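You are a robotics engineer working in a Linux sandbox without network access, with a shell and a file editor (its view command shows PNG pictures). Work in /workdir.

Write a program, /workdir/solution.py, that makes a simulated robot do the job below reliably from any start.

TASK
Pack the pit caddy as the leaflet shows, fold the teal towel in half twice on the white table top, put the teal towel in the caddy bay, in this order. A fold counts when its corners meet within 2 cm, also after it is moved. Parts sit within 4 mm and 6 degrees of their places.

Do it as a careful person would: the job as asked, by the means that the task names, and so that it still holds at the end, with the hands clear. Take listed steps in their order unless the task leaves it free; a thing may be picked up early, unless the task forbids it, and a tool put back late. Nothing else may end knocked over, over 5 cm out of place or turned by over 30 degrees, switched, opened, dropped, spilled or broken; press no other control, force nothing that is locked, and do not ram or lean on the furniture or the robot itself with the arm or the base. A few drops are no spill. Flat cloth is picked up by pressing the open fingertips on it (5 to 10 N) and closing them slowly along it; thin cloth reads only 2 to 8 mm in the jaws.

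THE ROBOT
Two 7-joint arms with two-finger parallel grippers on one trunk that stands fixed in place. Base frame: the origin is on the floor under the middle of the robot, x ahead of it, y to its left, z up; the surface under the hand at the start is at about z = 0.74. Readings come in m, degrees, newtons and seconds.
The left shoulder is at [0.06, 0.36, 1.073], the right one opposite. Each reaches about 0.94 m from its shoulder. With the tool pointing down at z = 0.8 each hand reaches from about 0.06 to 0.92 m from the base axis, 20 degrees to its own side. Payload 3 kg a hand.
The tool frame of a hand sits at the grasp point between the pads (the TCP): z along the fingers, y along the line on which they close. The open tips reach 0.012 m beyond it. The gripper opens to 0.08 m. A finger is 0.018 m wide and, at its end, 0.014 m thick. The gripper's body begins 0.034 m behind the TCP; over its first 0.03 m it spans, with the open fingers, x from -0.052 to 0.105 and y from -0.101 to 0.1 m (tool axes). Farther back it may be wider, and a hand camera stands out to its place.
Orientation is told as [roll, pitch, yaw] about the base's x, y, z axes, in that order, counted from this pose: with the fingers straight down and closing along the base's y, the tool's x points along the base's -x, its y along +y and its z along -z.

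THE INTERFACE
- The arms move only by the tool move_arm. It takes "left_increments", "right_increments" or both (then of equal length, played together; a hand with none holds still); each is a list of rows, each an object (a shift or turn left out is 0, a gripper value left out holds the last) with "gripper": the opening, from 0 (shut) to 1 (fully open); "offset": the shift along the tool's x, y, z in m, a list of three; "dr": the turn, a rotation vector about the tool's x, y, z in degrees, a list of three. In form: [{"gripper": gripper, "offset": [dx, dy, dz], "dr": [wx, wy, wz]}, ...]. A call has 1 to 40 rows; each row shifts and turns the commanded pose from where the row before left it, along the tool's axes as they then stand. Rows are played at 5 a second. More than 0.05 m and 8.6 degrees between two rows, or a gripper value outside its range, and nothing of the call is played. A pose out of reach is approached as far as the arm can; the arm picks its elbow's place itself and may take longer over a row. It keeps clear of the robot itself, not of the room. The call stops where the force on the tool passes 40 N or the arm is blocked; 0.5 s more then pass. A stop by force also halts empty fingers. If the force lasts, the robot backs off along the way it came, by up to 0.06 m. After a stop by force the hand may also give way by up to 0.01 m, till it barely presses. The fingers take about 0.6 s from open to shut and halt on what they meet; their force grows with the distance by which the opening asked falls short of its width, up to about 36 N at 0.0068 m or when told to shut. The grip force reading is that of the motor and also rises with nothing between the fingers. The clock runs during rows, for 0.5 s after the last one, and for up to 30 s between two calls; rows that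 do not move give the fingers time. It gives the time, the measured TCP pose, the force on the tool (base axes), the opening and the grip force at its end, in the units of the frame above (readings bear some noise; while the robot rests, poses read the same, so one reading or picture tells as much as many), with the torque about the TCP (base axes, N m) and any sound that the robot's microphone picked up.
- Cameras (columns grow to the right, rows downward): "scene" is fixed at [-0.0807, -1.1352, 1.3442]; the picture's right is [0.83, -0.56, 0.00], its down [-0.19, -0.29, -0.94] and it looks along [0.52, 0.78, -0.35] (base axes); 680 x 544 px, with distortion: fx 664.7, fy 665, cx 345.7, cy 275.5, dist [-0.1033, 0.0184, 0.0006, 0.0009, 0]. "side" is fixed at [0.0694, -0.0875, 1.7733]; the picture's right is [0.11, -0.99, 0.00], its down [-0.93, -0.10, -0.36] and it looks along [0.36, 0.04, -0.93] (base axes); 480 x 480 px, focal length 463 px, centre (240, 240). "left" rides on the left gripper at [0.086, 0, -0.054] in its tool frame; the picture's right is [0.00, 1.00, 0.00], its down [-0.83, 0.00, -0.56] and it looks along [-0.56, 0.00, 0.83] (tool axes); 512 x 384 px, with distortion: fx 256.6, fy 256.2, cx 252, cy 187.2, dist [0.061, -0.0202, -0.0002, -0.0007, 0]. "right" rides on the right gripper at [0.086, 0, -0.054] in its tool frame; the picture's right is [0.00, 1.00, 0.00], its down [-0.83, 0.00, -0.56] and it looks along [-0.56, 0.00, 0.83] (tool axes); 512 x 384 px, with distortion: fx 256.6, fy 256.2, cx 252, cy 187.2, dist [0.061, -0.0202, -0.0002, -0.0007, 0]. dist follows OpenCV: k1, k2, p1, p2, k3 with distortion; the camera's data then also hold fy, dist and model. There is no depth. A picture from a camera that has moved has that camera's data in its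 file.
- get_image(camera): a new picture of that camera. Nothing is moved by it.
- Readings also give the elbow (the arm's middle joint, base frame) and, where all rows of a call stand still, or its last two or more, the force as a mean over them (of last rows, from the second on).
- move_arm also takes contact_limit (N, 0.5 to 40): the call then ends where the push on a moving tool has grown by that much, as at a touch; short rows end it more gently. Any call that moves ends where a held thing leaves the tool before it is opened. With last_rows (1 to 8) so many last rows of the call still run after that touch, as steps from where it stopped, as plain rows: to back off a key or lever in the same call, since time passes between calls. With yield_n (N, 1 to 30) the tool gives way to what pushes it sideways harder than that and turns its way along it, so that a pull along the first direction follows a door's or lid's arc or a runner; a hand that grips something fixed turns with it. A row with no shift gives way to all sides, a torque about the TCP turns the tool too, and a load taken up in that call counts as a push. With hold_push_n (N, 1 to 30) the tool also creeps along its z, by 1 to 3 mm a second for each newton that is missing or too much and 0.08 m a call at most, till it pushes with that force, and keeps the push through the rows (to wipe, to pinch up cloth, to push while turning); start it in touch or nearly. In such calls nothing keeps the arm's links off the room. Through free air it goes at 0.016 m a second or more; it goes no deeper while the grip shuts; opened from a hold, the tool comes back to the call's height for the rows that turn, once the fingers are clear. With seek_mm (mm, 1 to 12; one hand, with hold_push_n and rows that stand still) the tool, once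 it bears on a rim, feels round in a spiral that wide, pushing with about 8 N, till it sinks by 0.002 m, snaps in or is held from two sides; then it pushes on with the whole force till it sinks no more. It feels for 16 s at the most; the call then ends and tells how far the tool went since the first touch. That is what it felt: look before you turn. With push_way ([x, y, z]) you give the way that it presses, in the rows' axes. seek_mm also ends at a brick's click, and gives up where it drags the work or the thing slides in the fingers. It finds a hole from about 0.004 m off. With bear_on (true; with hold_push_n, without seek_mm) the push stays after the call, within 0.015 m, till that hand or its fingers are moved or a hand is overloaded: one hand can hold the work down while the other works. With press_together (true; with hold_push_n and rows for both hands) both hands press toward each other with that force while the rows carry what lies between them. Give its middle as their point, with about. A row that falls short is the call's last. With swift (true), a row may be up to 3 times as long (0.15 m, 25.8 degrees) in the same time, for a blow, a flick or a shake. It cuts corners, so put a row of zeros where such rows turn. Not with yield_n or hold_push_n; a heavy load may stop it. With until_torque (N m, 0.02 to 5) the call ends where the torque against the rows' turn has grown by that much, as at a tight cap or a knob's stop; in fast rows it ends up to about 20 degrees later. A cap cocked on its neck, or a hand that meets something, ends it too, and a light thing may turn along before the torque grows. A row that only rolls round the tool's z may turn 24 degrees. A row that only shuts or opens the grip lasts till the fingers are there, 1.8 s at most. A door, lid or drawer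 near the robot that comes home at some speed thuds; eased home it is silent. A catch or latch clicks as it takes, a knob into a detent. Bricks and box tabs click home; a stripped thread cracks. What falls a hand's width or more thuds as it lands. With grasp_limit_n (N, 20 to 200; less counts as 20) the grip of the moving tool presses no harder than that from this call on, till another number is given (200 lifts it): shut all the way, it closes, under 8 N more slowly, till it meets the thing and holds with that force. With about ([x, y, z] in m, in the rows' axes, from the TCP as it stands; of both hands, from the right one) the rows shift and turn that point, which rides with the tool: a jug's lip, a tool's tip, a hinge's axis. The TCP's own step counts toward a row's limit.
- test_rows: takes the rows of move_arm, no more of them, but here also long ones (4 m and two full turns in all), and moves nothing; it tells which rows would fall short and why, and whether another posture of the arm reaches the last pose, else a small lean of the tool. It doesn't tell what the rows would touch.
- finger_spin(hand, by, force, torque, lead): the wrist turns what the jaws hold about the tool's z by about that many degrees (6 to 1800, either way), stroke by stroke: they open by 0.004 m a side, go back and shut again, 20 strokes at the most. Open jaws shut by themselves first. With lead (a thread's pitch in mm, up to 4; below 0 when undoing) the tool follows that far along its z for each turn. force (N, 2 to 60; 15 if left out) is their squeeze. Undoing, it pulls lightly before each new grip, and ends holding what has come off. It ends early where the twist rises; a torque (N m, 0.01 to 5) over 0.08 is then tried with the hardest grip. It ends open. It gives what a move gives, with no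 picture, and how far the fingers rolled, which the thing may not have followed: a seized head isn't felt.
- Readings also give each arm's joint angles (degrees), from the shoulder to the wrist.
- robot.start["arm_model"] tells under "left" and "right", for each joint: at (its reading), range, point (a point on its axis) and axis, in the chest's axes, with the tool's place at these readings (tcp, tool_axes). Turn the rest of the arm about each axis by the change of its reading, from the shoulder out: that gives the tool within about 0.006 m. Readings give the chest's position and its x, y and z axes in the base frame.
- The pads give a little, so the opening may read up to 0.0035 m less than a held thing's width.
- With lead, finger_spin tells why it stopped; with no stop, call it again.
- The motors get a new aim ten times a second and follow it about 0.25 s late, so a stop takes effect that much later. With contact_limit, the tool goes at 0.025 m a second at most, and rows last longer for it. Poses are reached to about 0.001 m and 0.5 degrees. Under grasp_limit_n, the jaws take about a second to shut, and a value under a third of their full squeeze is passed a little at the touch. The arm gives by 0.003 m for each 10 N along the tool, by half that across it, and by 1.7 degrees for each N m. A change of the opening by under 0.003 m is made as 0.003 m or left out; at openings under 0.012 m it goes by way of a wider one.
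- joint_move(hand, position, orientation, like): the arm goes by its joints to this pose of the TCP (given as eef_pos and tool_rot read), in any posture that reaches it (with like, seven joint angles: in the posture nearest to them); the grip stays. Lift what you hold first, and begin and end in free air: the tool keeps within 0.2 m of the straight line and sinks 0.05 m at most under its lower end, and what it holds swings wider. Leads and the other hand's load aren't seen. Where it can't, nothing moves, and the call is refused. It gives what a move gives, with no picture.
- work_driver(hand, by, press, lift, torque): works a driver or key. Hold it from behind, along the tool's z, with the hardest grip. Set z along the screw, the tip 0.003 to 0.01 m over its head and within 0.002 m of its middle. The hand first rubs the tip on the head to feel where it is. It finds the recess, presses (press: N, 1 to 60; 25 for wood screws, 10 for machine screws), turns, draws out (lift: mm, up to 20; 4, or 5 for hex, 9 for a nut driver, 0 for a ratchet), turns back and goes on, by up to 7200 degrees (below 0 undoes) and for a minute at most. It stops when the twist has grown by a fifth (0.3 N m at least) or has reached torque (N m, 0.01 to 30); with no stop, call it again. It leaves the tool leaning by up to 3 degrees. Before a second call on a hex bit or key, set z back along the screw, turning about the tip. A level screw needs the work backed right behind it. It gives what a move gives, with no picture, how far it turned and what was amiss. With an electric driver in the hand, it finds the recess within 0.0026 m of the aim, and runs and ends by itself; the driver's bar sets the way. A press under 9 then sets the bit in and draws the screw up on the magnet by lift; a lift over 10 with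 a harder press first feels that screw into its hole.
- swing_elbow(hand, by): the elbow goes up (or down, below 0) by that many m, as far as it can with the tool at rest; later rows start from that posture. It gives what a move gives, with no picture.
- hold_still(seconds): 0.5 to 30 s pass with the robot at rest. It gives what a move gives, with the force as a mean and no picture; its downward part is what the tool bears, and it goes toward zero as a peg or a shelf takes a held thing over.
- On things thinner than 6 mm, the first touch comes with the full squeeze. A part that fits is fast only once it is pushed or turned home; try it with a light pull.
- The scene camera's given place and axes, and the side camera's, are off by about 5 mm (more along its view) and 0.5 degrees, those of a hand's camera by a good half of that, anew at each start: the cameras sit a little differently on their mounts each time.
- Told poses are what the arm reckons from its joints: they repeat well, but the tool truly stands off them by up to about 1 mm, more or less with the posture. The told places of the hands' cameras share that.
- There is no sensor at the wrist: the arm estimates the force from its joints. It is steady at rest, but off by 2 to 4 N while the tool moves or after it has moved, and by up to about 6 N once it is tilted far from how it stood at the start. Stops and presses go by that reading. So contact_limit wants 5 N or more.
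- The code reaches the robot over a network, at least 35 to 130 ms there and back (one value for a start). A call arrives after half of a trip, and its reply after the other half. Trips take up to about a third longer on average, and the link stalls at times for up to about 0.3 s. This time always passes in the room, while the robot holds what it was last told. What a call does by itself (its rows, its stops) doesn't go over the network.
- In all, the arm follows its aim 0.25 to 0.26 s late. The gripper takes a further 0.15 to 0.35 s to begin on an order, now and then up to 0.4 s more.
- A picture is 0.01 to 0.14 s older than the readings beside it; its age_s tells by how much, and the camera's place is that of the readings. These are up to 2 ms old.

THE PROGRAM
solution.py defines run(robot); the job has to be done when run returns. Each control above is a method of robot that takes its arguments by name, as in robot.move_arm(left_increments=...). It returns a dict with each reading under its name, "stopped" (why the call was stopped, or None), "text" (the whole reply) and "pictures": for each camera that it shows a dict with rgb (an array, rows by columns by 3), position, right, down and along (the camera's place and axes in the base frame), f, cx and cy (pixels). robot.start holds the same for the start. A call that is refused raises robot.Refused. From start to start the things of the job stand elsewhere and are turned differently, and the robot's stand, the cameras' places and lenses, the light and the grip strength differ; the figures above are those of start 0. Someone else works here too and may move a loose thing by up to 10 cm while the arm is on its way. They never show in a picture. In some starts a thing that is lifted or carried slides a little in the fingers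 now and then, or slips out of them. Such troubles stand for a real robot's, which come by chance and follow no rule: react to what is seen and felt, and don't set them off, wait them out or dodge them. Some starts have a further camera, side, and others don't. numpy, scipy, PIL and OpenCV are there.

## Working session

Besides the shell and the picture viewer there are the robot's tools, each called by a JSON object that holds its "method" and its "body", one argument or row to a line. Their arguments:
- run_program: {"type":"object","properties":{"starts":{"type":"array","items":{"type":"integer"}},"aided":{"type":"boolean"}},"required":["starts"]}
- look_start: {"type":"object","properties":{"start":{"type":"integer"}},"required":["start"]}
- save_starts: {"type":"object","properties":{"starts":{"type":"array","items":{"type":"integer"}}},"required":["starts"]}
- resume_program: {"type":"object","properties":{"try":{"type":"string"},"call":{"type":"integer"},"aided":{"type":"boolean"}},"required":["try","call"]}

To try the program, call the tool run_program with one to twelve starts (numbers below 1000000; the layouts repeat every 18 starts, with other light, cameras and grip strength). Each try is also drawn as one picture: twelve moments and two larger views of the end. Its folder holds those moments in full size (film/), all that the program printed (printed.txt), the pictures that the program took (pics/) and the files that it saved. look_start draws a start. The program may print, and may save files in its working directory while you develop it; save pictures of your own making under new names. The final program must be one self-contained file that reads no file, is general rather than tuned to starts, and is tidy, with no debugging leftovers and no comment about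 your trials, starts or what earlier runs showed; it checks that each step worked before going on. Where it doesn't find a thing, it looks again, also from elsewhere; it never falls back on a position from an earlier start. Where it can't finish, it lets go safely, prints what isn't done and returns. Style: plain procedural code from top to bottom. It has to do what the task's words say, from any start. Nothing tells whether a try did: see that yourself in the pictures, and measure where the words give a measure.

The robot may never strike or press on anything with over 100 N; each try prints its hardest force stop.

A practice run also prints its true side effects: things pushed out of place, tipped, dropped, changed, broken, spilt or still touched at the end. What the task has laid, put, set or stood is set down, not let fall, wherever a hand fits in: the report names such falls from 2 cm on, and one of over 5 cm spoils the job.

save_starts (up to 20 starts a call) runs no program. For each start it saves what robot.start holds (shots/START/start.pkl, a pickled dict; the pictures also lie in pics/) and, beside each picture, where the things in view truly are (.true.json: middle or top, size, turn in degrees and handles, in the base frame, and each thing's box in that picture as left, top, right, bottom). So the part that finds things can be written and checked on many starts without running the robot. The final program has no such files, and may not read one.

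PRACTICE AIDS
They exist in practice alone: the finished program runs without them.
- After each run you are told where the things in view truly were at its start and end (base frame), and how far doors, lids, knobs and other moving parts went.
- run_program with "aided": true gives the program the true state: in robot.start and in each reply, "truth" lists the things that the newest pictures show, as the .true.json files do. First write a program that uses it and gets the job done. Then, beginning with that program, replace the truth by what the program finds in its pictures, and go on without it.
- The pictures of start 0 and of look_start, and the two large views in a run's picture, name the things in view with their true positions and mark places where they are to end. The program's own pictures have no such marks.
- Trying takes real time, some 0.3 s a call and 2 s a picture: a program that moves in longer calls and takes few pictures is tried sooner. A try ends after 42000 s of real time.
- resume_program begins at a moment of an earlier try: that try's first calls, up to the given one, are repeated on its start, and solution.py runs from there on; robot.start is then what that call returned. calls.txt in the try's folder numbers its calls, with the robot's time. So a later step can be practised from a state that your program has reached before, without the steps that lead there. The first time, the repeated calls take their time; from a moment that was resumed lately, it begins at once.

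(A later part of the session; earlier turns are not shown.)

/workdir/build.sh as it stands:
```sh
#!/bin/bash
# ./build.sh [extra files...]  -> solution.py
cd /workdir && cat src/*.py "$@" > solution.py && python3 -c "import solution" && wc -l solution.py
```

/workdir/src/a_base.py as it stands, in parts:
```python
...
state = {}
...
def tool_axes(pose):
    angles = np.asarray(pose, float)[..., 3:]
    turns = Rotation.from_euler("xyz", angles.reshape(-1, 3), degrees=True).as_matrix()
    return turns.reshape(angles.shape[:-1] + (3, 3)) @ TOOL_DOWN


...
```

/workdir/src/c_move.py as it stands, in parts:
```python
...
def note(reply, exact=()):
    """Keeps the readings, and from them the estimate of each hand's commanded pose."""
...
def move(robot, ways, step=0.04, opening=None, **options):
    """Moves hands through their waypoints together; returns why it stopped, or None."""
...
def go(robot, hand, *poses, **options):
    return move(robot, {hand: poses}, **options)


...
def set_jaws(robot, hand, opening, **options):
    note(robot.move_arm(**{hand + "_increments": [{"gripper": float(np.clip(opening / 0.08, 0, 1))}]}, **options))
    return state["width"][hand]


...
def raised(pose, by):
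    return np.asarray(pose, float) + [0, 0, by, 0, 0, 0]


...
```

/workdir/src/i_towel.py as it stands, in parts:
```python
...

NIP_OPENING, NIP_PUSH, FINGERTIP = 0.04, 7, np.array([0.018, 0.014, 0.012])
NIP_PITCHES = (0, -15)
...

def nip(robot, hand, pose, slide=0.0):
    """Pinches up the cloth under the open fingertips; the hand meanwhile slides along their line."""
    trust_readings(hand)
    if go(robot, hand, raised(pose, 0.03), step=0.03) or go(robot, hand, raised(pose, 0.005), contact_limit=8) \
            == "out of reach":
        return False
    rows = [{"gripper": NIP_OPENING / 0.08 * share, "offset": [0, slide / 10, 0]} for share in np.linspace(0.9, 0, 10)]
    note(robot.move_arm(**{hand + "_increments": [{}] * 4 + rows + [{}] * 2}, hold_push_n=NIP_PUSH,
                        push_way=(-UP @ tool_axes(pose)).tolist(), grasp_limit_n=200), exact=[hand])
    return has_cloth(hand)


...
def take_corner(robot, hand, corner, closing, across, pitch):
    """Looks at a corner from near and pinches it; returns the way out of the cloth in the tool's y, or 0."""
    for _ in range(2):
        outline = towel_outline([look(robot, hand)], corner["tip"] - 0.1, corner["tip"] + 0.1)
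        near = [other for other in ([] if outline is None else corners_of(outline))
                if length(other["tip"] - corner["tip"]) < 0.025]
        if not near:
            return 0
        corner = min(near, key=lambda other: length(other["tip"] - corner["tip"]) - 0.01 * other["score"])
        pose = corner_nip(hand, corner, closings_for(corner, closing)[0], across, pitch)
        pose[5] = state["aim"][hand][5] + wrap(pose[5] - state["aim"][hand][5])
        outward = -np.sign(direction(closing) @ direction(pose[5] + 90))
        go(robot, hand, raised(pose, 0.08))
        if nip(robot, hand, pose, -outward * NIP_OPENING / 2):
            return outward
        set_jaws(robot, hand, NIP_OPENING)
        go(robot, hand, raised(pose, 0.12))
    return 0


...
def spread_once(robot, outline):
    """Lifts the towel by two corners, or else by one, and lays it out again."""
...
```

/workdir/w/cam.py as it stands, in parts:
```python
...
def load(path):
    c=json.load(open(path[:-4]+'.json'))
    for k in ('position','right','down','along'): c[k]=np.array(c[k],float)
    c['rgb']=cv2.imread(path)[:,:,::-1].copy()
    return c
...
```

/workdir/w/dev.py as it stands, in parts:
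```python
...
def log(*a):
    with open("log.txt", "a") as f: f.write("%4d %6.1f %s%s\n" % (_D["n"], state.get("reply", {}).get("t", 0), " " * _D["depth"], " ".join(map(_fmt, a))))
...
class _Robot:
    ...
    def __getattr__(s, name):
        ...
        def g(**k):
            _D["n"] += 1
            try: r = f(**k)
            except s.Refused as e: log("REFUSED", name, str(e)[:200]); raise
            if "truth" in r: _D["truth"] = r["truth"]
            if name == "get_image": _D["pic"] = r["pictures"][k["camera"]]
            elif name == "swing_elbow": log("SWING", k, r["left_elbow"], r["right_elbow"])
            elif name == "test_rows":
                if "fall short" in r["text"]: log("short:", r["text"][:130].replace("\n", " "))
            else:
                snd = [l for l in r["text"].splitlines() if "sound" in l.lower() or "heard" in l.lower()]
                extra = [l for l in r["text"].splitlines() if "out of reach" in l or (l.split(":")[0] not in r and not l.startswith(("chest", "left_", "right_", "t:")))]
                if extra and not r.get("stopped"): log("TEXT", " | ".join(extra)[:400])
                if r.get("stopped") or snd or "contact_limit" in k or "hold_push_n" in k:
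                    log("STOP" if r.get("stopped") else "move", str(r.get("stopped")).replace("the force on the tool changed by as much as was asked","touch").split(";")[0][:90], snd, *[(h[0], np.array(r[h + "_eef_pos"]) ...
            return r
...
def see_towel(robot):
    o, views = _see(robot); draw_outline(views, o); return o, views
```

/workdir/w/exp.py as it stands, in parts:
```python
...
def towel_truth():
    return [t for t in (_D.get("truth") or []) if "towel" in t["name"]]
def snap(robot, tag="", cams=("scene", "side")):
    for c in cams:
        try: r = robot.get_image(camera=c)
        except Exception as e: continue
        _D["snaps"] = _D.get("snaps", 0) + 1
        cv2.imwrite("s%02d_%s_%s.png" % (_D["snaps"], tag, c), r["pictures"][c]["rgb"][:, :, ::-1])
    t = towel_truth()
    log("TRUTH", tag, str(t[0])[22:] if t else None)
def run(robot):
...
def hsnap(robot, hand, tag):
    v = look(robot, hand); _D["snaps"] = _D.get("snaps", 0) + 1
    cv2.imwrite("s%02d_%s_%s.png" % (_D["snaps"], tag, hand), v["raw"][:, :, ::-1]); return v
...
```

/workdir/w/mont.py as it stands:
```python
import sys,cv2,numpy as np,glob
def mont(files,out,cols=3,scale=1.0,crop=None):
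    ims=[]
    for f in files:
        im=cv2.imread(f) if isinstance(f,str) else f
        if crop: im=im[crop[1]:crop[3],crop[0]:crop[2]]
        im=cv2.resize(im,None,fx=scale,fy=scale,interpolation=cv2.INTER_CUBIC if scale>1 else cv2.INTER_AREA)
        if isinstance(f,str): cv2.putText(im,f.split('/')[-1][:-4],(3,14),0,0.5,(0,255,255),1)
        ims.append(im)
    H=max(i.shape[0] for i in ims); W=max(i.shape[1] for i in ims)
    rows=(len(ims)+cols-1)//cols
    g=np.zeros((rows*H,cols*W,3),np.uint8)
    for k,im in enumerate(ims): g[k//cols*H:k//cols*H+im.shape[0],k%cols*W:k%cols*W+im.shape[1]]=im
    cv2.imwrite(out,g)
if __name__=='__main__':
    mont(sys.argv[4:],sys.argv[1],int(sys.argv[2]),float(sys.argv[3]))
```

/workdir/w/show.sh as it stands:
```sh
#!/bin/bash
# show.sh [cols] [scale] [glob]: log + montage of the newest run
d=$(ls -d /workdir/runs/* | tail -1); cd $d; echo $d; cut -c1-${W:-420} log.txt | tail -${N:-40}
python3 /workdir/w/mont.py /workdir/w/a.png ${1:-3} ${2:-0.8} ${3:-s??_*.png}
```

{"method": "resume_program", "body": {
  "try": "009_start0",
  "call": 257,
  "aided": true
}}

```text
start 0: the program ran to its end; ended at 513 s after 103 calls; force stops 0; side effects: none; picture: runs/025_start0/film.png
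truly, at the start (base frame, m): white dish wheel middle [0.401, -0.104, 0.752], turned -163.0 degrees; white dish wheel middle [0.381, -0.009, 0.752], turned -73.0 degrees; white dish wheel middle [0.522, -0.069, 0.752], turned 60.0 degrees; white dish wheel middle [0.614, -0.023, 0.752], turned -75.0 degrees; red oil bottle middle [0.305, -0.12, 0.784], turned 99.0 degrees; yellow oil bottle middle [0.663, 0.083, 0.784], turned 179.0 degrees; green oil bottle middle [0.4, -0.232, 0.784], turned -148.0 degrees; purple oil bottle middle [0.53, -0.155, 0.784], turned -168.0 degrees; short race pack middle [0.52, -0.224, 0.788], turned -136.0 degrees; short race pack middle [0.629, -0.112, 0.788], turned -123.0 degrees; teal towel middle [0.697, -0.257, 0.759], its own corners [[0.663, -0.213, 0.744], [0.61, -0.301, 0.741], [0.785, -0.3, 0.741], [0.756, -0.135, 0.741]], 24% lying open; white table top top [0.6, -0.25, 0.74], turned -90.0 degrees; caddy bay top [0.408, 0.18, 0.744], turned -90.0 degrees; leaflet middle [0.795, 0.13, 0.873], turned -88.0 degrees; pit caddy middle [0.46, 0.18, 0.799], turned -90.0 degrees; yellow club t-shirt middle [0.475, -0.608, 0.776], its own corners (two of the hem, then the upper outer ends) [[0.396, -0.607, 0.742], [0.468, -0.597, 0.742], [0.522, -0.7, 0.741], [0.42, -0.525, 0.741]], the middle of its top edge [0.556, -0.62, 0.745], 19% lying open
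truly, at the end (base frame, m): white dish wheel middle [0.554, 0.269, 0.831], turned 177.0 degrees; white dish wheel middle [0.554, 0.268, 0.756], turned -114.0 degrees; white dish wheel middle [0.553, 0.269, 0.806], turned -73.0 degrees; white dish wheel middle [0.554, 0.268, 0.781], turned 116.0 degrees; red oil bottle middle [0.528, 0.209, 0.788], turned 39.0 degrees; yellow oil bottle middle [0.58, 0.209, 0.788], turned 119.0 degrees; green oil bottle middle [0.528, 0.079, 0.788], turned -116.0 degrees; purple oil bottle middle [0.58, 0.079, 0.788], turned 163.0 degrees; short race pack middle [0.554, 0.122, 0.792], turned 90.0 degrees; short race pack middle [0.554, 0.165, 0.792], turned -90.0 degrees; teal towel middle [0.575, -0.229, 0.747], its own corners [[0.5, -0.427, 0.741], [0.354, -0.261, 0.741], [0.644, -0.034, 0.741], [0.735, -0.162, 0.745]], 72% lying open; white table top top [0.6, -0.25, 0.74], turned -90.0 degrees; caddy bay top [0.408, 0.18, 0.744], turned -90.0 degrees; yellow club t-shirt middle [0.475, -0.608, 0.776], its own corners (two of the hem, then the upper outer ends) [[0.396, -0.607, 0.742], [0.468, -0.597, 0.742], [0.522, -0.7, 0.741], [0.42, -0.525, 0.741]], the middle of its top edge [0.556, -0.62, 0.745], 19% lying open; pit caddy middle [0.46, 0.18, 0.799], turned -90.0 degrees; leaflet middle [0.795, 0.13, 0.873], turned -88.0 degrees
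```

```bash
cd /workdir && N=70 W=260 w/show.sh 4 0.8
```

```text
/workdir/runs/025_start0
   4  344.5 SWING {hand:left,by:0.2} [0.2279, 0.2809, 1.342] [0.1199, -0.361, 1.394]
   5  345.4 SWING {hand:right,by:0.2} [0.2279, 0.2809, 1.342] [0.1199, -0.361, 1.394]
   7  346.4 TRUE [ 0.663 -0.213  0.744  0.61  -0.301  0.741  0.785 -0.3    0.741  0.756 -0.135  0.741] [0.103 0.175 0.168 0.121 0.15  0.221]
   7  346.4 plan_pair -> [0, None] 
   9  351.1  in_reach -> True 
   9  351.1 plan_single -> [0.7948, {right:[{tip:[ 0.6093 -0.2999],inward:[0.6291 0.7774],angle:87.97,score:0.6948,index:9}, 51.02, 90, 0]}] 
  14  358.5   move None [] [r, [ 0.6378 -0.2657  0.7595], [-1.5  0.8  8.4], 0.04]
  15  360.1   move None [] [r, [ 0.6496 -0.2511  0.7603], [-3.  -4.3  6.7], 0.0035]
  15  363.9  nip  right [  0.637   -0.2661   0.752    0.       0.     141.0194] -0.02 -> True 
  15  363.9 take_corner -> 1 
  18  369.3 hang_up  [right] 0.46 -> None 
  19  369.3  in_reach -> True 
  19  369.3 plan_lay -> {right:arr(4, 6)} 
  21  373.5 TRUTH hang  'centre': [0.644, -0.53, 1.085], 'corners': [[0.604, -0.507, 0.943], [0.584, -0.604, 0.955], [0.737, -0.567, 1.105], [0.696, -0.469, 1.117]], 'top_z': 1.197, 'own_corners': [[0.743, -0.556, 1.077], [0.696, -0.469, 1.117], [0.661, -0.48,
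  25  385.7 set_jaws  right 0.03 -> 0.0298 
  30  394.5 SWING {hand:left,by:0.2} [0.2309, 0.2812, 1.34] [0.1219, -0.361, 1.394]
  31  395.4 SWING {hand:right,by:0.2} [0.2309, 0.2812, 1.34] [0.1219, -0.361, 1.394]
  33  396.3 TRUE [ 0.65  -0.111  0.742  0.538 -0.079  0.741  0.603 -0.258  0.741  0.493 -0.342  0.745] [0.116 0.19  0.138 0.279 0.154 0.267]
  34  396.3  in_reach -> True 
  34  396.3 plan_pair -> [0.6919, {left:[{tip:[ 0.5895 -0.1535],inward:[0.0073 1.    ],angle:98.74,score:0.5278,index:180}, 134.6, 62.85, 0],right:[{tip:[ 0.4932 -0.3413],inward:[-0.3718  0.9283],angle:94.54,score:0.847,index:37}, 152.8, 62.85, 0]}] 
  39  406.1   move None [] [l, [ 0.5665 -0.1254  0.76  ], [ 1.5 -1.5  5.3], 0.0394]
  40  407.7   move None [] [l, [ 0.5535 -0.1131  0.7606], [ 1.7 -4.9  7.4], 0.0038]
  40  411.5  nip  left [   0.5661   -0.1249    0.752     0.        0.     -135.4211] -0.02 -> True 
  40  411.5 take_corner -> 1 
  44  413.9   move None [] [r, [ 0.4624 -0.313   0.7566], [-0.1 -1.   1.8], 0.0397]
  45  415.5   move None [] [r, [ 0.4459 -0.3048  0.7546], [ 2.6 -1.1  6.6], 0]
  45  419.4  nip  right [ 0.4627 -0.3136  0.752   0.      0.     62.8494] 0.02 -> False 
  46  421.1  set_jaws  right 0.04 -> 0.0397 
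  51  424.4   move None [] [r, [ 0.4459 -0.3071  0.7569], [-1.8 -0.9  1.6], 0.04]
  52  426.0   move None [] [r, [ 0.4296 -0.2988  0.7545], [ 2.5 -2.3  6.9], 0]
  52  429.8  nip  right [ 0.4457 -0.3068  0.752   0.      0.     62.8494] 0.02 -> False 
  53  431.6  set_jaws  right 0.04 -> 0.0397 
  54  432.9 take_corner -> 0 
  55  434.9 set_jaws  left 0.03 -> 0.0298 
  60  444.6 SWING {hand:left,by:0.2} [0.231, 0.2839, 1.34] [0.121, -0.3589, 1.394]
  61  445.5 SWING {hand:right,by:0.2} [0.231, 0.2839, 1.34] [0.121, -0.3589, 1.394]
  63  446.4 TRUE [ 0.642 -0.085  0.741  0.529 -0.074  0.741  0.58  -0.265  0.741  0.457 -0.33   0.744] [0.114 0.198 0.139 0.307 0.19  0.266]
  64  446.4   short: left hand would fall short: row 5 (row 5: the arm would meet the other arm; short by 0.108 m and 0.0 degrees; another posture of t
  64  446.4  in_reach -> False 
  65  446.4  in_reach -> True 
  65  446.4 plan_pair -> [0.642, {left:[{tip:[ 0.5782 -0.2621],inward:[-0.816  0.578],angle:89.8,score:0.9998,index:111}, 119, 28.98, -15],right:[{tip:[ 0.4573 -0.3291],inward:[-0.2521  0.9677],angle:94.64,score:0.8957,index:37}, 119, 28.98, 0]}] 
  70  455.0   move None [] [l, [ 0.5481 -0.2329  0.7584], [ 0.7 -1.7 -0.4], 0.04]
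  71  456.6   move None [] [l, [ 0.5406 -0.2165  0.7566], [ 1.3 -5.9  7. ], 0]
  71  460.4  nip  left [   0.5491   -0.2325    0.7539    0.      -15.     -151.0187] -0.02 -> False 
  72  462.1  set_jaws  left 0.04 -> 0.04 
  77  465.2   move None [] [l, [ 0.5514 -0.2255  0.7582], [-0.3 -1.5 -0.7], 0.04]
  78  466.9   move None [] [l, [ 0.5428 -0.2099  0.7565], [ 2.  -5.   6.7], 0.0022]
  78  470.6  nip  left [   0.5506   -0.2262    0.7539    0.      -15.     -151.0187] -0.02 -> True 
  78  470.6 take_corner -> 1 
  82  472.8   move None [] [r, [ 0.4568 -0.2891  0.7572], [-1.   0.2  0.9], 0.04]
  83  474.4   move None [] [r, [ 0.449  -0.2718  0.7545], [ 0.4 -1.8  6.7], 0.0022]
  83  478.2  nip  right [ 0.4574 -0.289   0.752   0.      0.     28.9813] 0.02 -> True 
  83  478.2 take_corner -> -1 
  86  484.3 hang_up  [left, right] 0.4 -> None 
  87  484.3  STOP stopped in row 4 (right hand): touch [] [l, [ 0.4983 -0.125   1.1397], [ 0.2 -2.7 -0.8], 0.0022] [r, [ 0.5018 -0.3144  1.1399], [-0.9  1.7  0. ], 0.0022]
  88  486.6 pull_taut  0.46 -> 0.1794 
  89  486.6  in_reach -> True 
  89  486.6 plan_lay -> {left:arr(4, 6),right:arr(4, 6)} 
  91  490.2 TRUTH hang  'centre': [0.406, -0.363, 0.934], 'corners': [[0.331, -0.274, 0.746], [0.438, -0.473, 0.764], [0.489, -0.43, 1.082], [0.334, -0.272, 0.761]], 'top_z': 1.1, 'own_corners': [[0.438, -0.473, 0.764], [0.331, -0.274, 0.746], [0.354, -0.28, 1
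  94  500.3 set_jaws  left 0.03 -> 0.0301 
  95  501.5 set_jaws  right 0.03 -> 0.0301 
 100  510.9 SWING {hand:left,by:0.2} [0.2291, 0.281, 1.341] [0.1212, -0.3728, 1.394]
 101  512.1 SWING {hand:right,by:0.2} [0.2291, 0.281, 1.341] [0.1212, -0.3728, 1.394]
 103  513.1 TRUE [ 0.5   -0.427  0.741  0.354 -0.261  0.741  0.644 -0.034  0.741  0.735 -0.162  0.745] [0.221 0.368 0.157 0.354 0.419 0.394]
```

View /workdir/w/a.png

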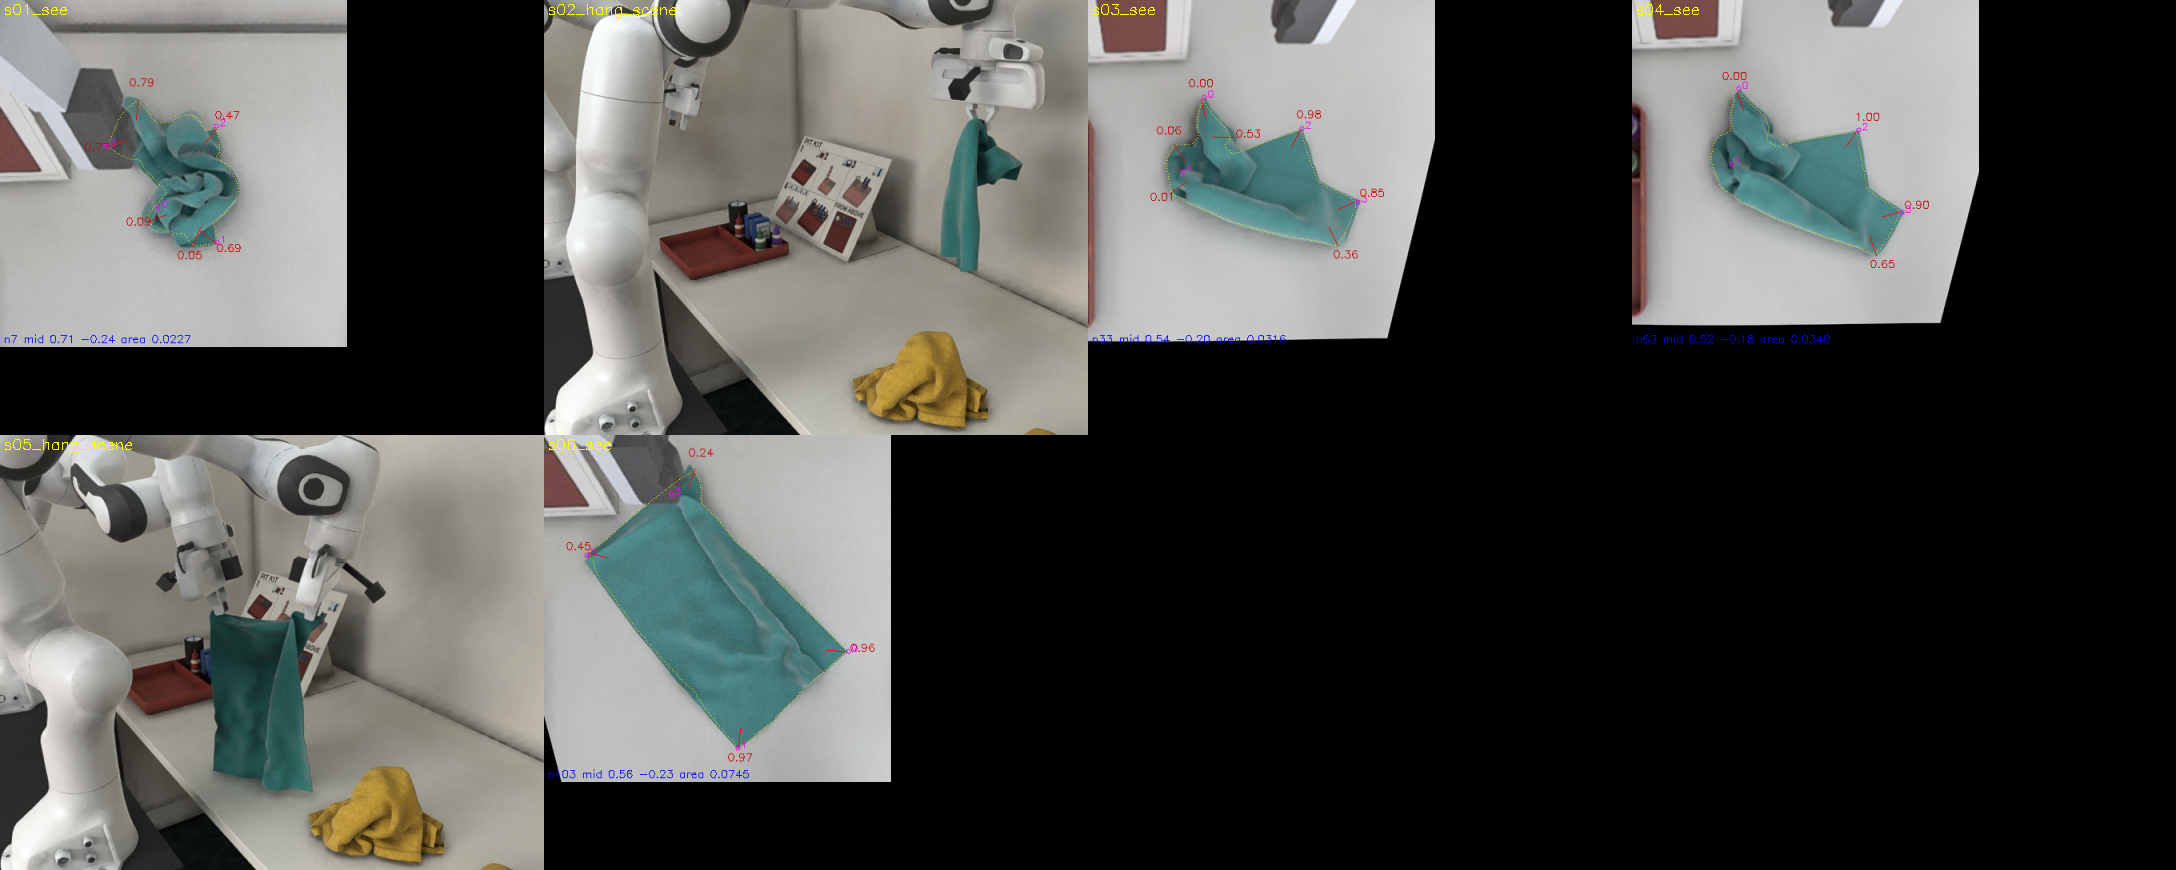

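```bash
cd /workdir && python3 - <<'EOF'
s=open('src/i_towel.py').read()
s=s.replace('''def nip(robot, hand, pose, slide=0.0):
    """Pinches up the cloth under the open fingertips; the hand meanwhile slides along their line."""''','''def nip(robot, hand, pose):
    """Presses the open fingertips on the cloth and pinches it up."""''')
s=s.replace(''', "offset": [0, slide / 10, 0]} for share''','''} for share''')
s=s.replace("nip(robot, hand, pose, -outward * NIP_OPENING / 2)","nip(robot, hand, pose)")
s=s.replace("NIP_OPENING, NIP_PUSH, FINGERTIP = 0.04, 7,","NIP_OPENING, NIP_PUSH, FINGERTIP = 0.04, 9,")
open('src/i_towel.py','w').write(s)
s=open('w/dev.py').read()
s=s.replace('''np.array(r[h + "_force"]), r[h + "_gripper_width"])''','''np.array(r[h + "_force"]), r[h + "_gripper_width"], *((np.array(r[h + "_torque"]), np.array(r[h + "_tool_rot"])) if "hold_push_n" in k else ()))''')
open('w/dev.py','w').write(s)
s=open('w/exp.py').read()
s=s.replace('''    t = towel_truth()
    log("TRUTH", tag, str(t[0])[22:] if t else None)''','''    log("SNAP", tag)''')
open('w/exp.py','w').write(s)
EOF
cat > w/e1.py <<'EOF'
CKPT = 0
_ld = lay_down
def lay_down(robot, ways):
    move(robot, {hand: way[:1] for hand, way in ways.items()}, step=0.02); snap(robot, "hang", ("scene",))
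    _ld(robot, ways); snap(robot, "laid", ("scene",))
    for h in ways: hsnap(robot, h, "laid")
_lc = leave_cloth
def leave_cloth(robot, hands):
    _lc(robot, hands)
    for h in hands: hsnap(robot, h, "left")
def experiment(robot):
    for k in range(1):
        o, views = see_towel(robot)
        spread_once(robot, o)
    see_towel(robot)
EOF
./build.sh w/dev.py w/exp.py w/e1.py
```

```text
1882 solution.py
```

{"method": "resume_program", "body": {
  "try": "025_start0",
  "call": 360,
  "aided": true
}}

```text
start 0: the program ran to its end; ended at 575 s after 38 calls; force stops 2, the hardest at 67 N; side effects: none; picture: runs/026_start0/film.png
truly, at the start (base frame, m): white dish wheel middle [0.401, -0.104, 0.752], turned -163.0 degrees; white dish wheel middle [0.381, -0.009, 0.752], turned -73.0 degrees; white dish wheel middle [0.522, -0.069, 0.752], turned 60.0 degrees; white dish wheel middle [0.614, -0.023, 0.752], turned -75.0 degrees; red oil bottle middle [0.305, -0.12, 0.784], turned 99.0 degrees; yellow oil bottle middle [0.663, 0.083, 0.784], turned 179.0 degrees; green oil bottle middle [0.4, -0.232, 0.784], turned -148.0 degrees; purple oil bottle middle [0.53, -0.155, 0.784], turned -168.0 degrees; short race pack middle [0.52, -0.224, 0.788], turned -136.0 degrees; short race pack middle [0.629, -0.112, 0.788], turned -123.0 degrees; teal towel middle [0.697, -0.257, 0.759], its own corners [[0.663, -0.213, 0.744], [0.61, -0.301, 0.741], [0.785, -0.3, 0.741], [0.756, -0.135, 0.741]], 24% lying open; white table top top [0.6, -0.25, 0.74], turned -90.0 degrees; caddy bay top [0.408, 0.18, 0.744], turned -90.0 degrees; leaflet middle [0.795, 0.13, 0.873], turned -88.0 degrees; pit caddy middle [0.46, 0.18, 0.799],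 turned -90.0 degrees; yellow club t-shirt middle [0.475, -0.608, 0.776], its own corners (two of the hem, then the upper outer ends) [[0.396, -0.607, 0.742], [0.468, -0.597, 0.742], [0.522, -0.7, 0.741], [0.42, -0.525, 0.741]], the middle of its top edge [0.556, -0.62, 0.745], 19% lying open
truly, at the end (base frame, m): white dish wheel middle [0.554, 0.269, 0.831], turned 177.0 degrees; white dish wheel middle [0.554, 0.268, 0.756], turned -114.0 degrees; white dish wheel middle [0.553, 0.269, 0.806], turned -73.0 degrees; white dish wheel middle [0.554, 0.268, 0.781], turned 116.0 degrees; red oil bottle middle [0.528, 0.209, 0.788], turned 39.0 degrees; yellow oil bottle middle [0.58, 0.209, 0.788], turned 119.0 degrees; green oil bottle middle [0.528, 0.079, 0.788], turned -116.0 degrees; purple oil bottle middle [0.58, 0.079, 0.788], turned 163.0 degrees; short race pack middle [0.554, 0.122, 0.792], turned 90.0 degrees; short race pack middle [0.554, 0.165, 0.792], turned -90.0 degrees; teal towel middle [0.567, -0.233, 0.747], its own corners [[0.497, -0.432, 0.741], [0.354, -0.257, 0.742], [0.642, -0.026, 0.741], [0.717, -0.165, 0.744]], 74% lying open; white table top top [0.6, -0.25, 0.74], turned -90.0 degrees; caddy bay top [0.408, 0.18, 0.744], turned -90.0 degrees; yellow club t-shirt middle [0.475, -0.608, 0.776], its own corners (two of the hem, then the upper outer ends) [[0.396, -0.607, 0.742], [0.468, -0.597, 0.742], [0.522, -0.7, 0.741], [0.42, -0.525, 0.741]], the middle of its top edge [0.556, -0.62, 0.745], 19% lying open; pit caddy middle [0.46, 0.18, 0.799], turned -90.0 degrees; leaflet middle [0.795, 0.13, 0.873], turned -88.0 degrees
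```

```bash
cd /workdir && N=70 W=260 w/show.sh 4 0.8 | grep -v SWING
```

```text
/workdir/runs/026_start0
   7  518.2 TRUE [ 0.5   -0.427  0.741  0.354 -0.261  0.741  0.644 -0.034  0.741  0.735 -0.162  0.745] [0.221 0.368 0.157 0.354 0.419 0.394]
   8  518.2  in_reach -> True 
   8  518.2 plan_pair -> [0.8409, {left:[{tip:[ 0.3551 -0.2627],inward:[ 0.9968 -0.0799],angle:93.39,score:0.956,index:573}, 40.42, 131.9, -15],right:[{tip:[ 0.5003 -0.4246],inward:[0.0282 0.9996],angle:87.04,score:0.9663,index:106}, 44.86, 131.9, 0]}] 
  13  526.2   move None [] [l, [ 0.3956 -0.2504  0.7588], [ 0.8 -1.7  0.4], 0.04]
  14  527.8   move None [] [l, [ 0.3961 -0.2524  0.7566], [ 0.2 -0.8  8.8], 0.0022, [0.27 0.11 0.14], [ -0.3 -15.3 -50.5]]
  14  536.6  nip  left [  0.3951  -0.2506   0.7539   0.     -15.     -50.5862] -> True 
  14  536.6 take_corner -> -1 
  18  539.0   move None [] [r, [ 0.5204 -0.3903  0.7566], [-1.8  0.8 -1.1], 0.0397]
  19  540.6   STOP stopped in row 5 (right hand): the force on the tool passed its limit at 65 N (the reading [] [r, [ 0.5203 -0.39    0.7537], [-0.7  0.   2. ], 0.0346, [ 0.07 -0.16  0.01], [  0.    0.  134.8]]
  19  542.4  nip  right [  0.5203  -0.3907   0.752    0.       0.     134.8646] -> False 
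  20  543.4  set_jaws  right 0.04 -> 0.0394 
  25  546.6   move None [] [r, [ 0.5197 -0.3921  0.7569], [ 0.5 -1.8  1.5], 0.0397]
  26  548.2   STOP stopped in row 15 (right hand): the force on the tool passed its limit at 67 N (the readin [] [r, [ 0.5193 -0.3928  0.7542], [-1.6 -1.   1.4], 0, [ 0.14 -0.14  0.01], [ -0.1   0.  135.2]]
  26  553.5  nip  right [  0.5199  -0.3927   0.752    0.       0.     134.9772] -> False 
  27  554.9  set_jaws  right 0.04 -> 0.0394 
  28  556.9 take_corner -> 0 
  29  562.5 set_jaws  left 0.03 -> 0.0301 
  38  575.0 TRUE [ 0.497 -0.432  0.741  0.354 -0.257  0.742  0.642 -0.026  0.741  0.717 -0.165  0.744] [0.226 0.369 0.158 0.346 0.431 0.374]
```

View /workdir/w/a.png

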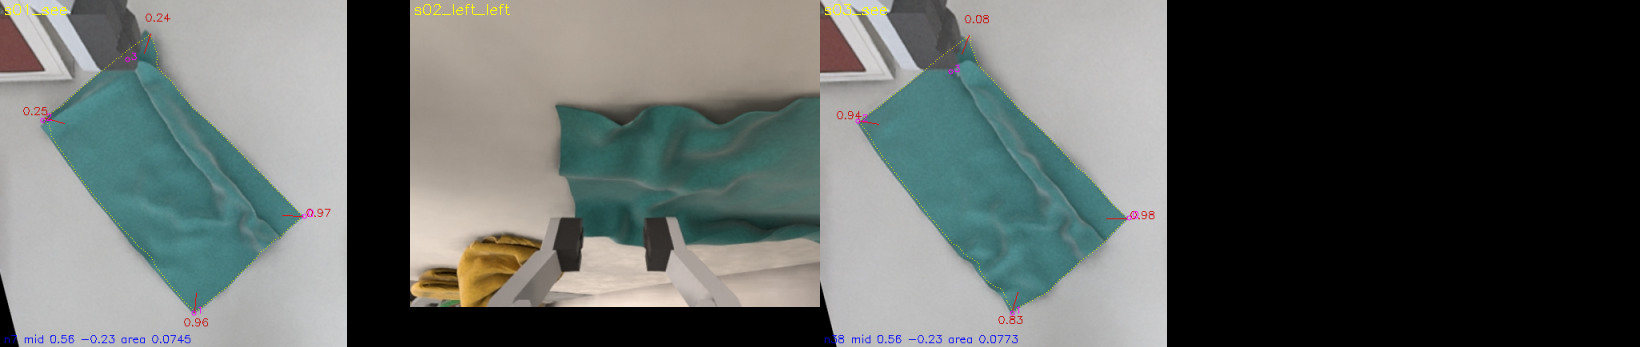

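```bash
cd /workdir && sed -n 376,380p runs/026_start0/calls.txt; cat > w/e1.py <<'EOF'
CKPT = 0
def experiment(robot):
    hsnap(robot, "right", "before")
    pose = state["pose"]["right"].copy(); hand = "right"
    for k in range(6):
        r = robot.move_arm(right_increments=[{"offset": [0, 0, 0.001]}, {}, {}]); note(r, exact=[hand])
        log(state["pose"][hand], np.array(r["right_force"]), np.array(r["right_torque"]), r["stopped"], np.array(r["right_joint angles"]))
    hsnap(robot, "right", "pressed")
    rows = [{"gripper": 0.5 * share} for share in np.linspace(0.9, 0, 10)]
    for k in range(0, 10, 2):
        r = robot.move_arm(right_increments=rows[k:k + 2], grasp_limit_n=200); note(r, exact=[hand])
        log(state["pose"][hand], np.array(r["right_force"]), np.array(r["right_torque"]), r["stopped"], state["width"][hand])
        hsnap(robot, "right", "c%d" % k)
EOF
./build.sh w/dev.py w/exp.py w/e1.py; sed -i 's/.split(";")\[0\]\[:90\]/[:330]/' w/dev.py
```

```text
376 538.0 s move_arm
377 539.0 s move_arm
378 540.6 s move_arm
379 542.4 s move_arm
380 543.4 s move_arm
1880 solution.py
```

{"method": "resume_program", "body": {
  "try": "026_start0",
  "call": 378,
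  "aided": true
}}

```text
start 0: the program ran to its end; ended at 557 s after 18 calls; force stops 0; side effects: pit towel is still touched; picture: runs/027_start0/film.png
truly, at the start (base frame, m): white dish wheel middle [0.401, -0.104, 0.752], turned -163.0 degrees; white dish wheel middle [0.381, -0.009, 0.752], turned -73.0 degrees; white dish wheel middle [0.522, -0.069, 0.752], turned 60.0 degrees; white dish wheel middle [0.614, -0.023, 0.752], turned -75.0 degrees; red oil bottle middle [0.305, -0.12, 0.784], turned 99.0 degrees; yellow oil bottle middle [0.663, 0.083, 0.784], turned 179.0 degrees; green oil bottle middle [0.4, -0.232, 0.784], turned -148.0 degrees; purple oil bottle middle [0.53, -0.155, 0.784], turned -168.0 degrees; short race pack middle [0.52, -0.224, 0.788], turned -136.0 degrees; short race pack middle [0.629, -0.112, 0.788], turned -123.0 degrees; teal towel middle [0.697, -0.257, 0.759], its own corners [[0.663, -0.213, 0.744], [0.61, -0.301, 0.741], [0.785, -0.3, 0.741], [0.756, -0.135, 0.741]], 24% lying open; white table top top [0.6, -0.25, 0.74], turned -90.0 degrees; caddy bay top [0.408, 0.18, 0.744], turned -90.0 degrees; leaflet middle [0.795, 0.13, 0.873], turned -88.0 degrees; pit caddy middle [0.46, 0.18, 0.799], turned -90.0 degrees; yellow club t-shirt middle [0.475, -0.608, 0.776], its own corners (two of the hem, then the upper outer ends) [[0.396, -0.607, 0.742], [0.468, -0.597, 0.742], [0.522, -0.7, 0.741], [0.42, -0.525, 0.741]], the middle of its top edge [0.556, -0.62, 0.745], 19% lying open
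truly, at the end (base frame, m): white dish wheel middle [0.554, 0.269, 0.831], turned 177.0 degrees; white dish wheel middle [0.554, 0.268, 0.756], turned -114.0 degrees; white dish wheel middle [0.553, 0.269, 0.806], turned -73.0 degrees; white dish wheel middle [0.554, 0.268, 0.781], turned 116.0 degrees; red oil bottle middle [0.528, 0.209, 0.788], turned 39.0 degrees; yellow oil bottle middle [0.58, 0.209, 0.788], turned 119.0 degrees; green oil bottle middle [0.528, 0.079, 0.788], turned -116.0 degrees; purple oil bottle middle [0.58, 0.079, 0.788], turned 163.0 degrees; short race pack middle [0.554, 0.122, 0.792], turned 90.0 degrees; short race pack middle [0.554, 0.165, 0.792], turned -90.0 degrees; teal towel middle [0.568, -0.231, 0.747], its own corners [[0.504, -0.424, 0.741], [0.368, -0.26, 0.741], [0.642, -0.026, 0.741], [0.72, -0.159, 0.744]], 72% lying open; white table top top [0.6, -0.25, 0.74], turned -90.0 degrees; caddy bay top [0.408, 0.18, 0.744], turned -90.0 degrees; yellow club t-shirt middle [0.475, -0.608, 0.776], its own corners (two of the hem, then the upper outer ends) [[0.396, -0.607, 0.742], [0.468, -0.597, 0.742], [0.522, -0.7, 0.741], [0.42, -0.525, 0.741]], the middle of its top edge [0.556, -0.62, 0.745], 19% lying open; pit caddy middle [0.46, 0.18, 0.799], turned -90.0 degrees
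```

```bash
cd /workdir && N=70 W=260 w/show.sh 4 0.8 | grep -v SWING
```

```text
/workdir/runs/027_start0
   2  541.9 [  0.5203  -0.39     0.7561   0.1      0.     134.9   ] [-1.5 -0.5 -0.5] [ 0.12 -0.16  0.09] None [  21.7   28.4  -19.3  140.    35.1   15.8 -164.3]
   3  543.1 [  0.5207  -0.3901   0.7549   0.1      0.     134.9   ] [-0.8 -0.6 -0.3] [ 0.09 -0.12  0.07] None [  21.5   28.6  -19.1  139.8   35.2   15.7 -164.5]
   4  544.3 [  0.5206  -0.3903   0.7541   0.       0.     134.9   ] [-0.9 -0.4  0.6] [ 0.1  -0.16  0.01] None [  21.4   28.7  -19.   139.8   35.3   15.6 -164.5]
   5  545.6 [  0.5205  -0.3902   0.754    0.       0.     134.8   ] [-0.7 -0.4  2.1] [ 0.06 -0.17 -0.01] None [  21.4   28.7  -18.9  139.8   35.3   15.6 -164.5]
   6  546.8 [  0.5206  -0.3902   0.7538   0.       0.     134.8   ] [-0.8 -0.9  4.5] [ 0.09 -0.12  0.  ] None [  21.3   28.7  -18.9  139.8   35.4   15.6 -164.5]
   7  548.0 [  0.5202  -0.3901   0.7542   0.1      0.     134.8   ] [ 0.3 -1.7  3.1] [0.19 0.   0.03] None [  21.4   28.7  -18.9  139.8   35.2   15.7 -164.5]
   9  550.4 [  0.5206  -0.3903   0.7539   0.       0.     134.9   ] [0.9 0.  6.1] [ 0.04  0.17 -0.05] None 0.0314
  11  552.0 [  0.5207  -0.3903   0.7539   0.       0.     134.9   ] [0.9 0.  6.2] [ 0.02  0.17 -0.05] None 0.0234
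  13  553.5 [  0.5208  -0.3903   0.7539   0.       0.     134.9   ] [ 0.9 -0.1  6.1] [ 0.03  0.18 -0.04] None 0.0154
  15  555.7 [  0.5206  -0.3904   0.7539  -0.1      0.1    134.8   ] [ 0.9 -0.9  6. ] [ 0.07  0.14 -0.04] None 0.0051
  17  557.3 [  0.5207  -0.3905   0.7538  -0.1      0.1    134.8   ] [ 0.7 -0.8  6.2] [ 0.08  0.14 -0.04] None 0
```

View /workdir/w/a.png

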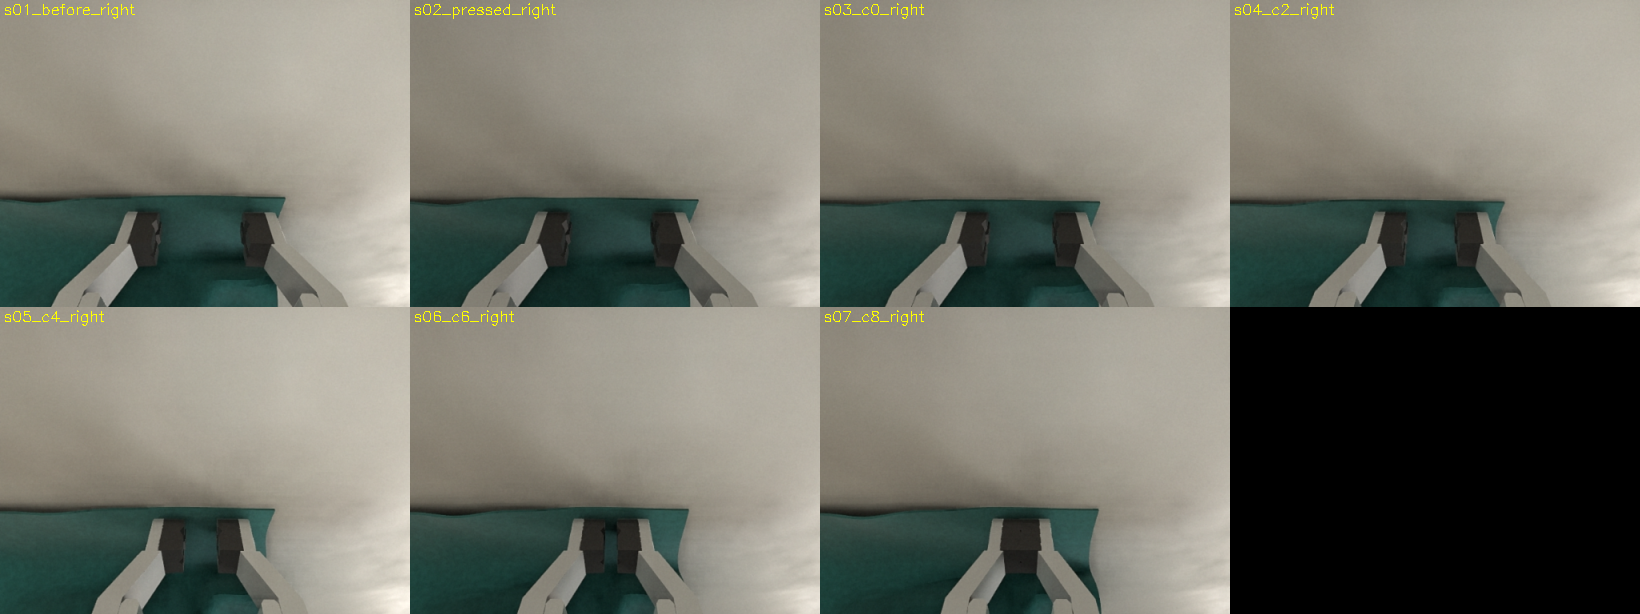

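```bash
cd /workdir && python3 -c "
import pickle;s=pickle.load(open('shots/0/start.pkl','rb'));print([j['range'] for j in s['arm_model']['right']['joints']] if 'joints' in s['arm_model']['right'] else s['arm_model']['right'])" | cut -c1-600; cat > w/e1.py <<'EOF'
CKPT = 0
def tq(hand):
    r = state["reply"]; ax = tool_axes(state["pose"][hand])
    return np.r_[np.array(r[hand + "_force"])[2], np.array(r[hand + "_torque"]) @ ax[:, :2]]
def experiment(robot):
    hand = "right"; pose = state["pose"][hand].copy()
    rows = [{"gripper": 0.5 * share} for share in np.linspace(0.9, 0, 10)]
    r = robot.move_arm(right_increments=[{}] * 4 + rows + [{}] * 2, hold_push_n=9, push_way=[0, 0, 1], grasp_limit_n=200); note(r, exact=[hand]); log(r["text"][:700])
    set_jaws(robot, hand, 0.04)
    for spot, yaw in (([0.46, -0.30], 134.8), ([0.56, -0.2], 45)):
        pose = np.r_[spot, 0.757, 0, 0, yaw]
        go(robot, hand, raised(state["aim"][hand], 0.03), raised(pose, 0.03)); go(robot, hand, pose); log("free", tq(hand), state["pose"][hand])
        for roll in (0, 0.7, 0.7, -2.1, -0.7, 1.4):
            r = robot.move_arm(right_increments=[{"dr": [roll, 0, 0]}] + [{}] * 4, hold_push_n=9); note(r, exact=[hand])
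            log("roll", roll, tq(hand), state["pose"][hand])
EOF
./build.sh w/dev.py w/exp.py w/e1.py
```

```text
{'at': [-2.74, -6.61, 0.92, 125.36, 0.1, 61.26, -1.95], 'range': [[-164.0, 164.0], [-99.0, 99.0], [-164.0, 164.0], [6.0, 174.0], [-164.0, 164.0], [-33.0, 179.0], [-209.0, 119.0]], 'point': [[0.06, -0.36, 0.0], [0.06, -0.36, 0.0], [0.0237, -0.3583, 0.3139], [0.1056, -0.3609, 0.3234], [0.4817, -0.3731, 0.2111], [0.4817, -0.3731, 0.2111], [0.5697, -0.376, 0.1041]], 'axis': [[0.0, 0.0, 1.0], [0.0478, 0.9989, 0.0], [-0.115, 0.0055, 0.9933], [0.0319, 0.9995, -0.0018], [0.8763, -0.0288, -0.4809], [0.0327, 0.9995, -0.0003], [-0.0001, -0.0003, -1.0]], 'slides': [False, False, False, False, False, False
1882 solution.py
```

{"method": "resume_program", "body": {
  "try": "026_start0",
  "call": 378,
  "aided": true
}}

```text
start 0: the program ran to its end; ended at 575 s after 20 calls; force stops 3, the hardest at 65 N; side effects: pit towel is still touched; picture: runs/028_start0/film.png
truly, at the start (base frame, m): white dish wheel middle [0.401, -0.104, 0.752], turned -163.0 degrees; white dish wheel middle [0.381, -0.009, 0.752], turned -73.0 degrees; white dish wheel middle [0.522, -0.069, 0.752], turned 60.0 degrees; white dish wheel middle [0.614, -0.023, 0.752], turned -75.0 degrees; red oil bottle middle [0.305, -0.12, 0.784], turned 99.0 degrees; yellow oil bottle middle [0.663, 0.083, 0.784], turned 179.0 degrees; green oil bottle middle [0.4, -0.232, 0.784], turned -148.0 degrees; purple oil bottle middle [0.53, -0.155, 0.784], turned -168.0 degrees; short race pack middle [0.52, -0.224, 0.788], turned -136.0 degrees; short race pack middle [0.629, -0.112, 0.788], turned -123.0 degrees; teal towel middle [0.697, -0.257, 0.759], its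 own corners [[0.663, -0.213, 0.744], [0.61, -0.301, 0.741], [0.785, -0.3, 0.741], [0.756, -0.135, 0.741]], 24% lying open; white table top top [0.6, -0.25, 0.74], turned -90.0 degrees; caddy bay top [0.408, 0.18, 0.744], turned -90.0 degrees; leaflet middle [0.795, 0.13, 0.873], turned -88.0 degrees; pit caddy middle [0.46, 0.18, 0.799], turned -90.0 degrees; yellow club t-shirt middle [0.475, -0.608, 0.776], its own corners (two of the hem, then the upper outer ends) [[0.396, -0.607, 0.742], [0.468, -0.597, 0.742], [0.522, -0.7, 0.741], [0.42, -0.525, 0.741]], the middle of its top edge [0.556, -0.62, 0.745], 19% lying open
truly, at the end (base frame, m): white dish wheel middle [0.554, 0.269, 0.831], turned 177.0 degrees; white dish wheel middle [0.553, 0.269, 0.806], turned -73.0 degrees; yellow oil bottle middle [0.58, 0.209, 0.788], turned 119.0 degrees; purple oil bottle middle [0.58, 0.079, 0.788], turned 163.0 degrees; short race pack middle [0.554, 0.122, 0.792], turned 90.0 degrees; short race pack middle [0.554, 0.165, 0.792], turned -90.0 degrees; teal towel middle [0.561, -0.224, 0.745], its own corners [[0.474, -0.414, 0.741], [0.38, -0.242, 0.742], [0.637, -0.026, 0.741], [0.716, -0.154, 0.744]], 67% lying open; white table top top [0.6, -0.25, 0.74], turned -90.0 degrees; caddy bay top [0.408, 0.18, 0.744], turned -90.0 degrees; yellow club t-shirt middle [0.475, -0.608, 0.776], its own corners (two of the hem, then the upper outer ends) [[0.396, -0.607, 0.742], [0.468, -0.597, 0.742], [0.522, -0.7, 0.741], [0.42, -0.525, 0.741]], the middle of its top edge [0.556, -0.62, 0.745], 19% lying open; pit caddy middle [0.46, 0.18, 0.799], turned -90.0 degrees
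```

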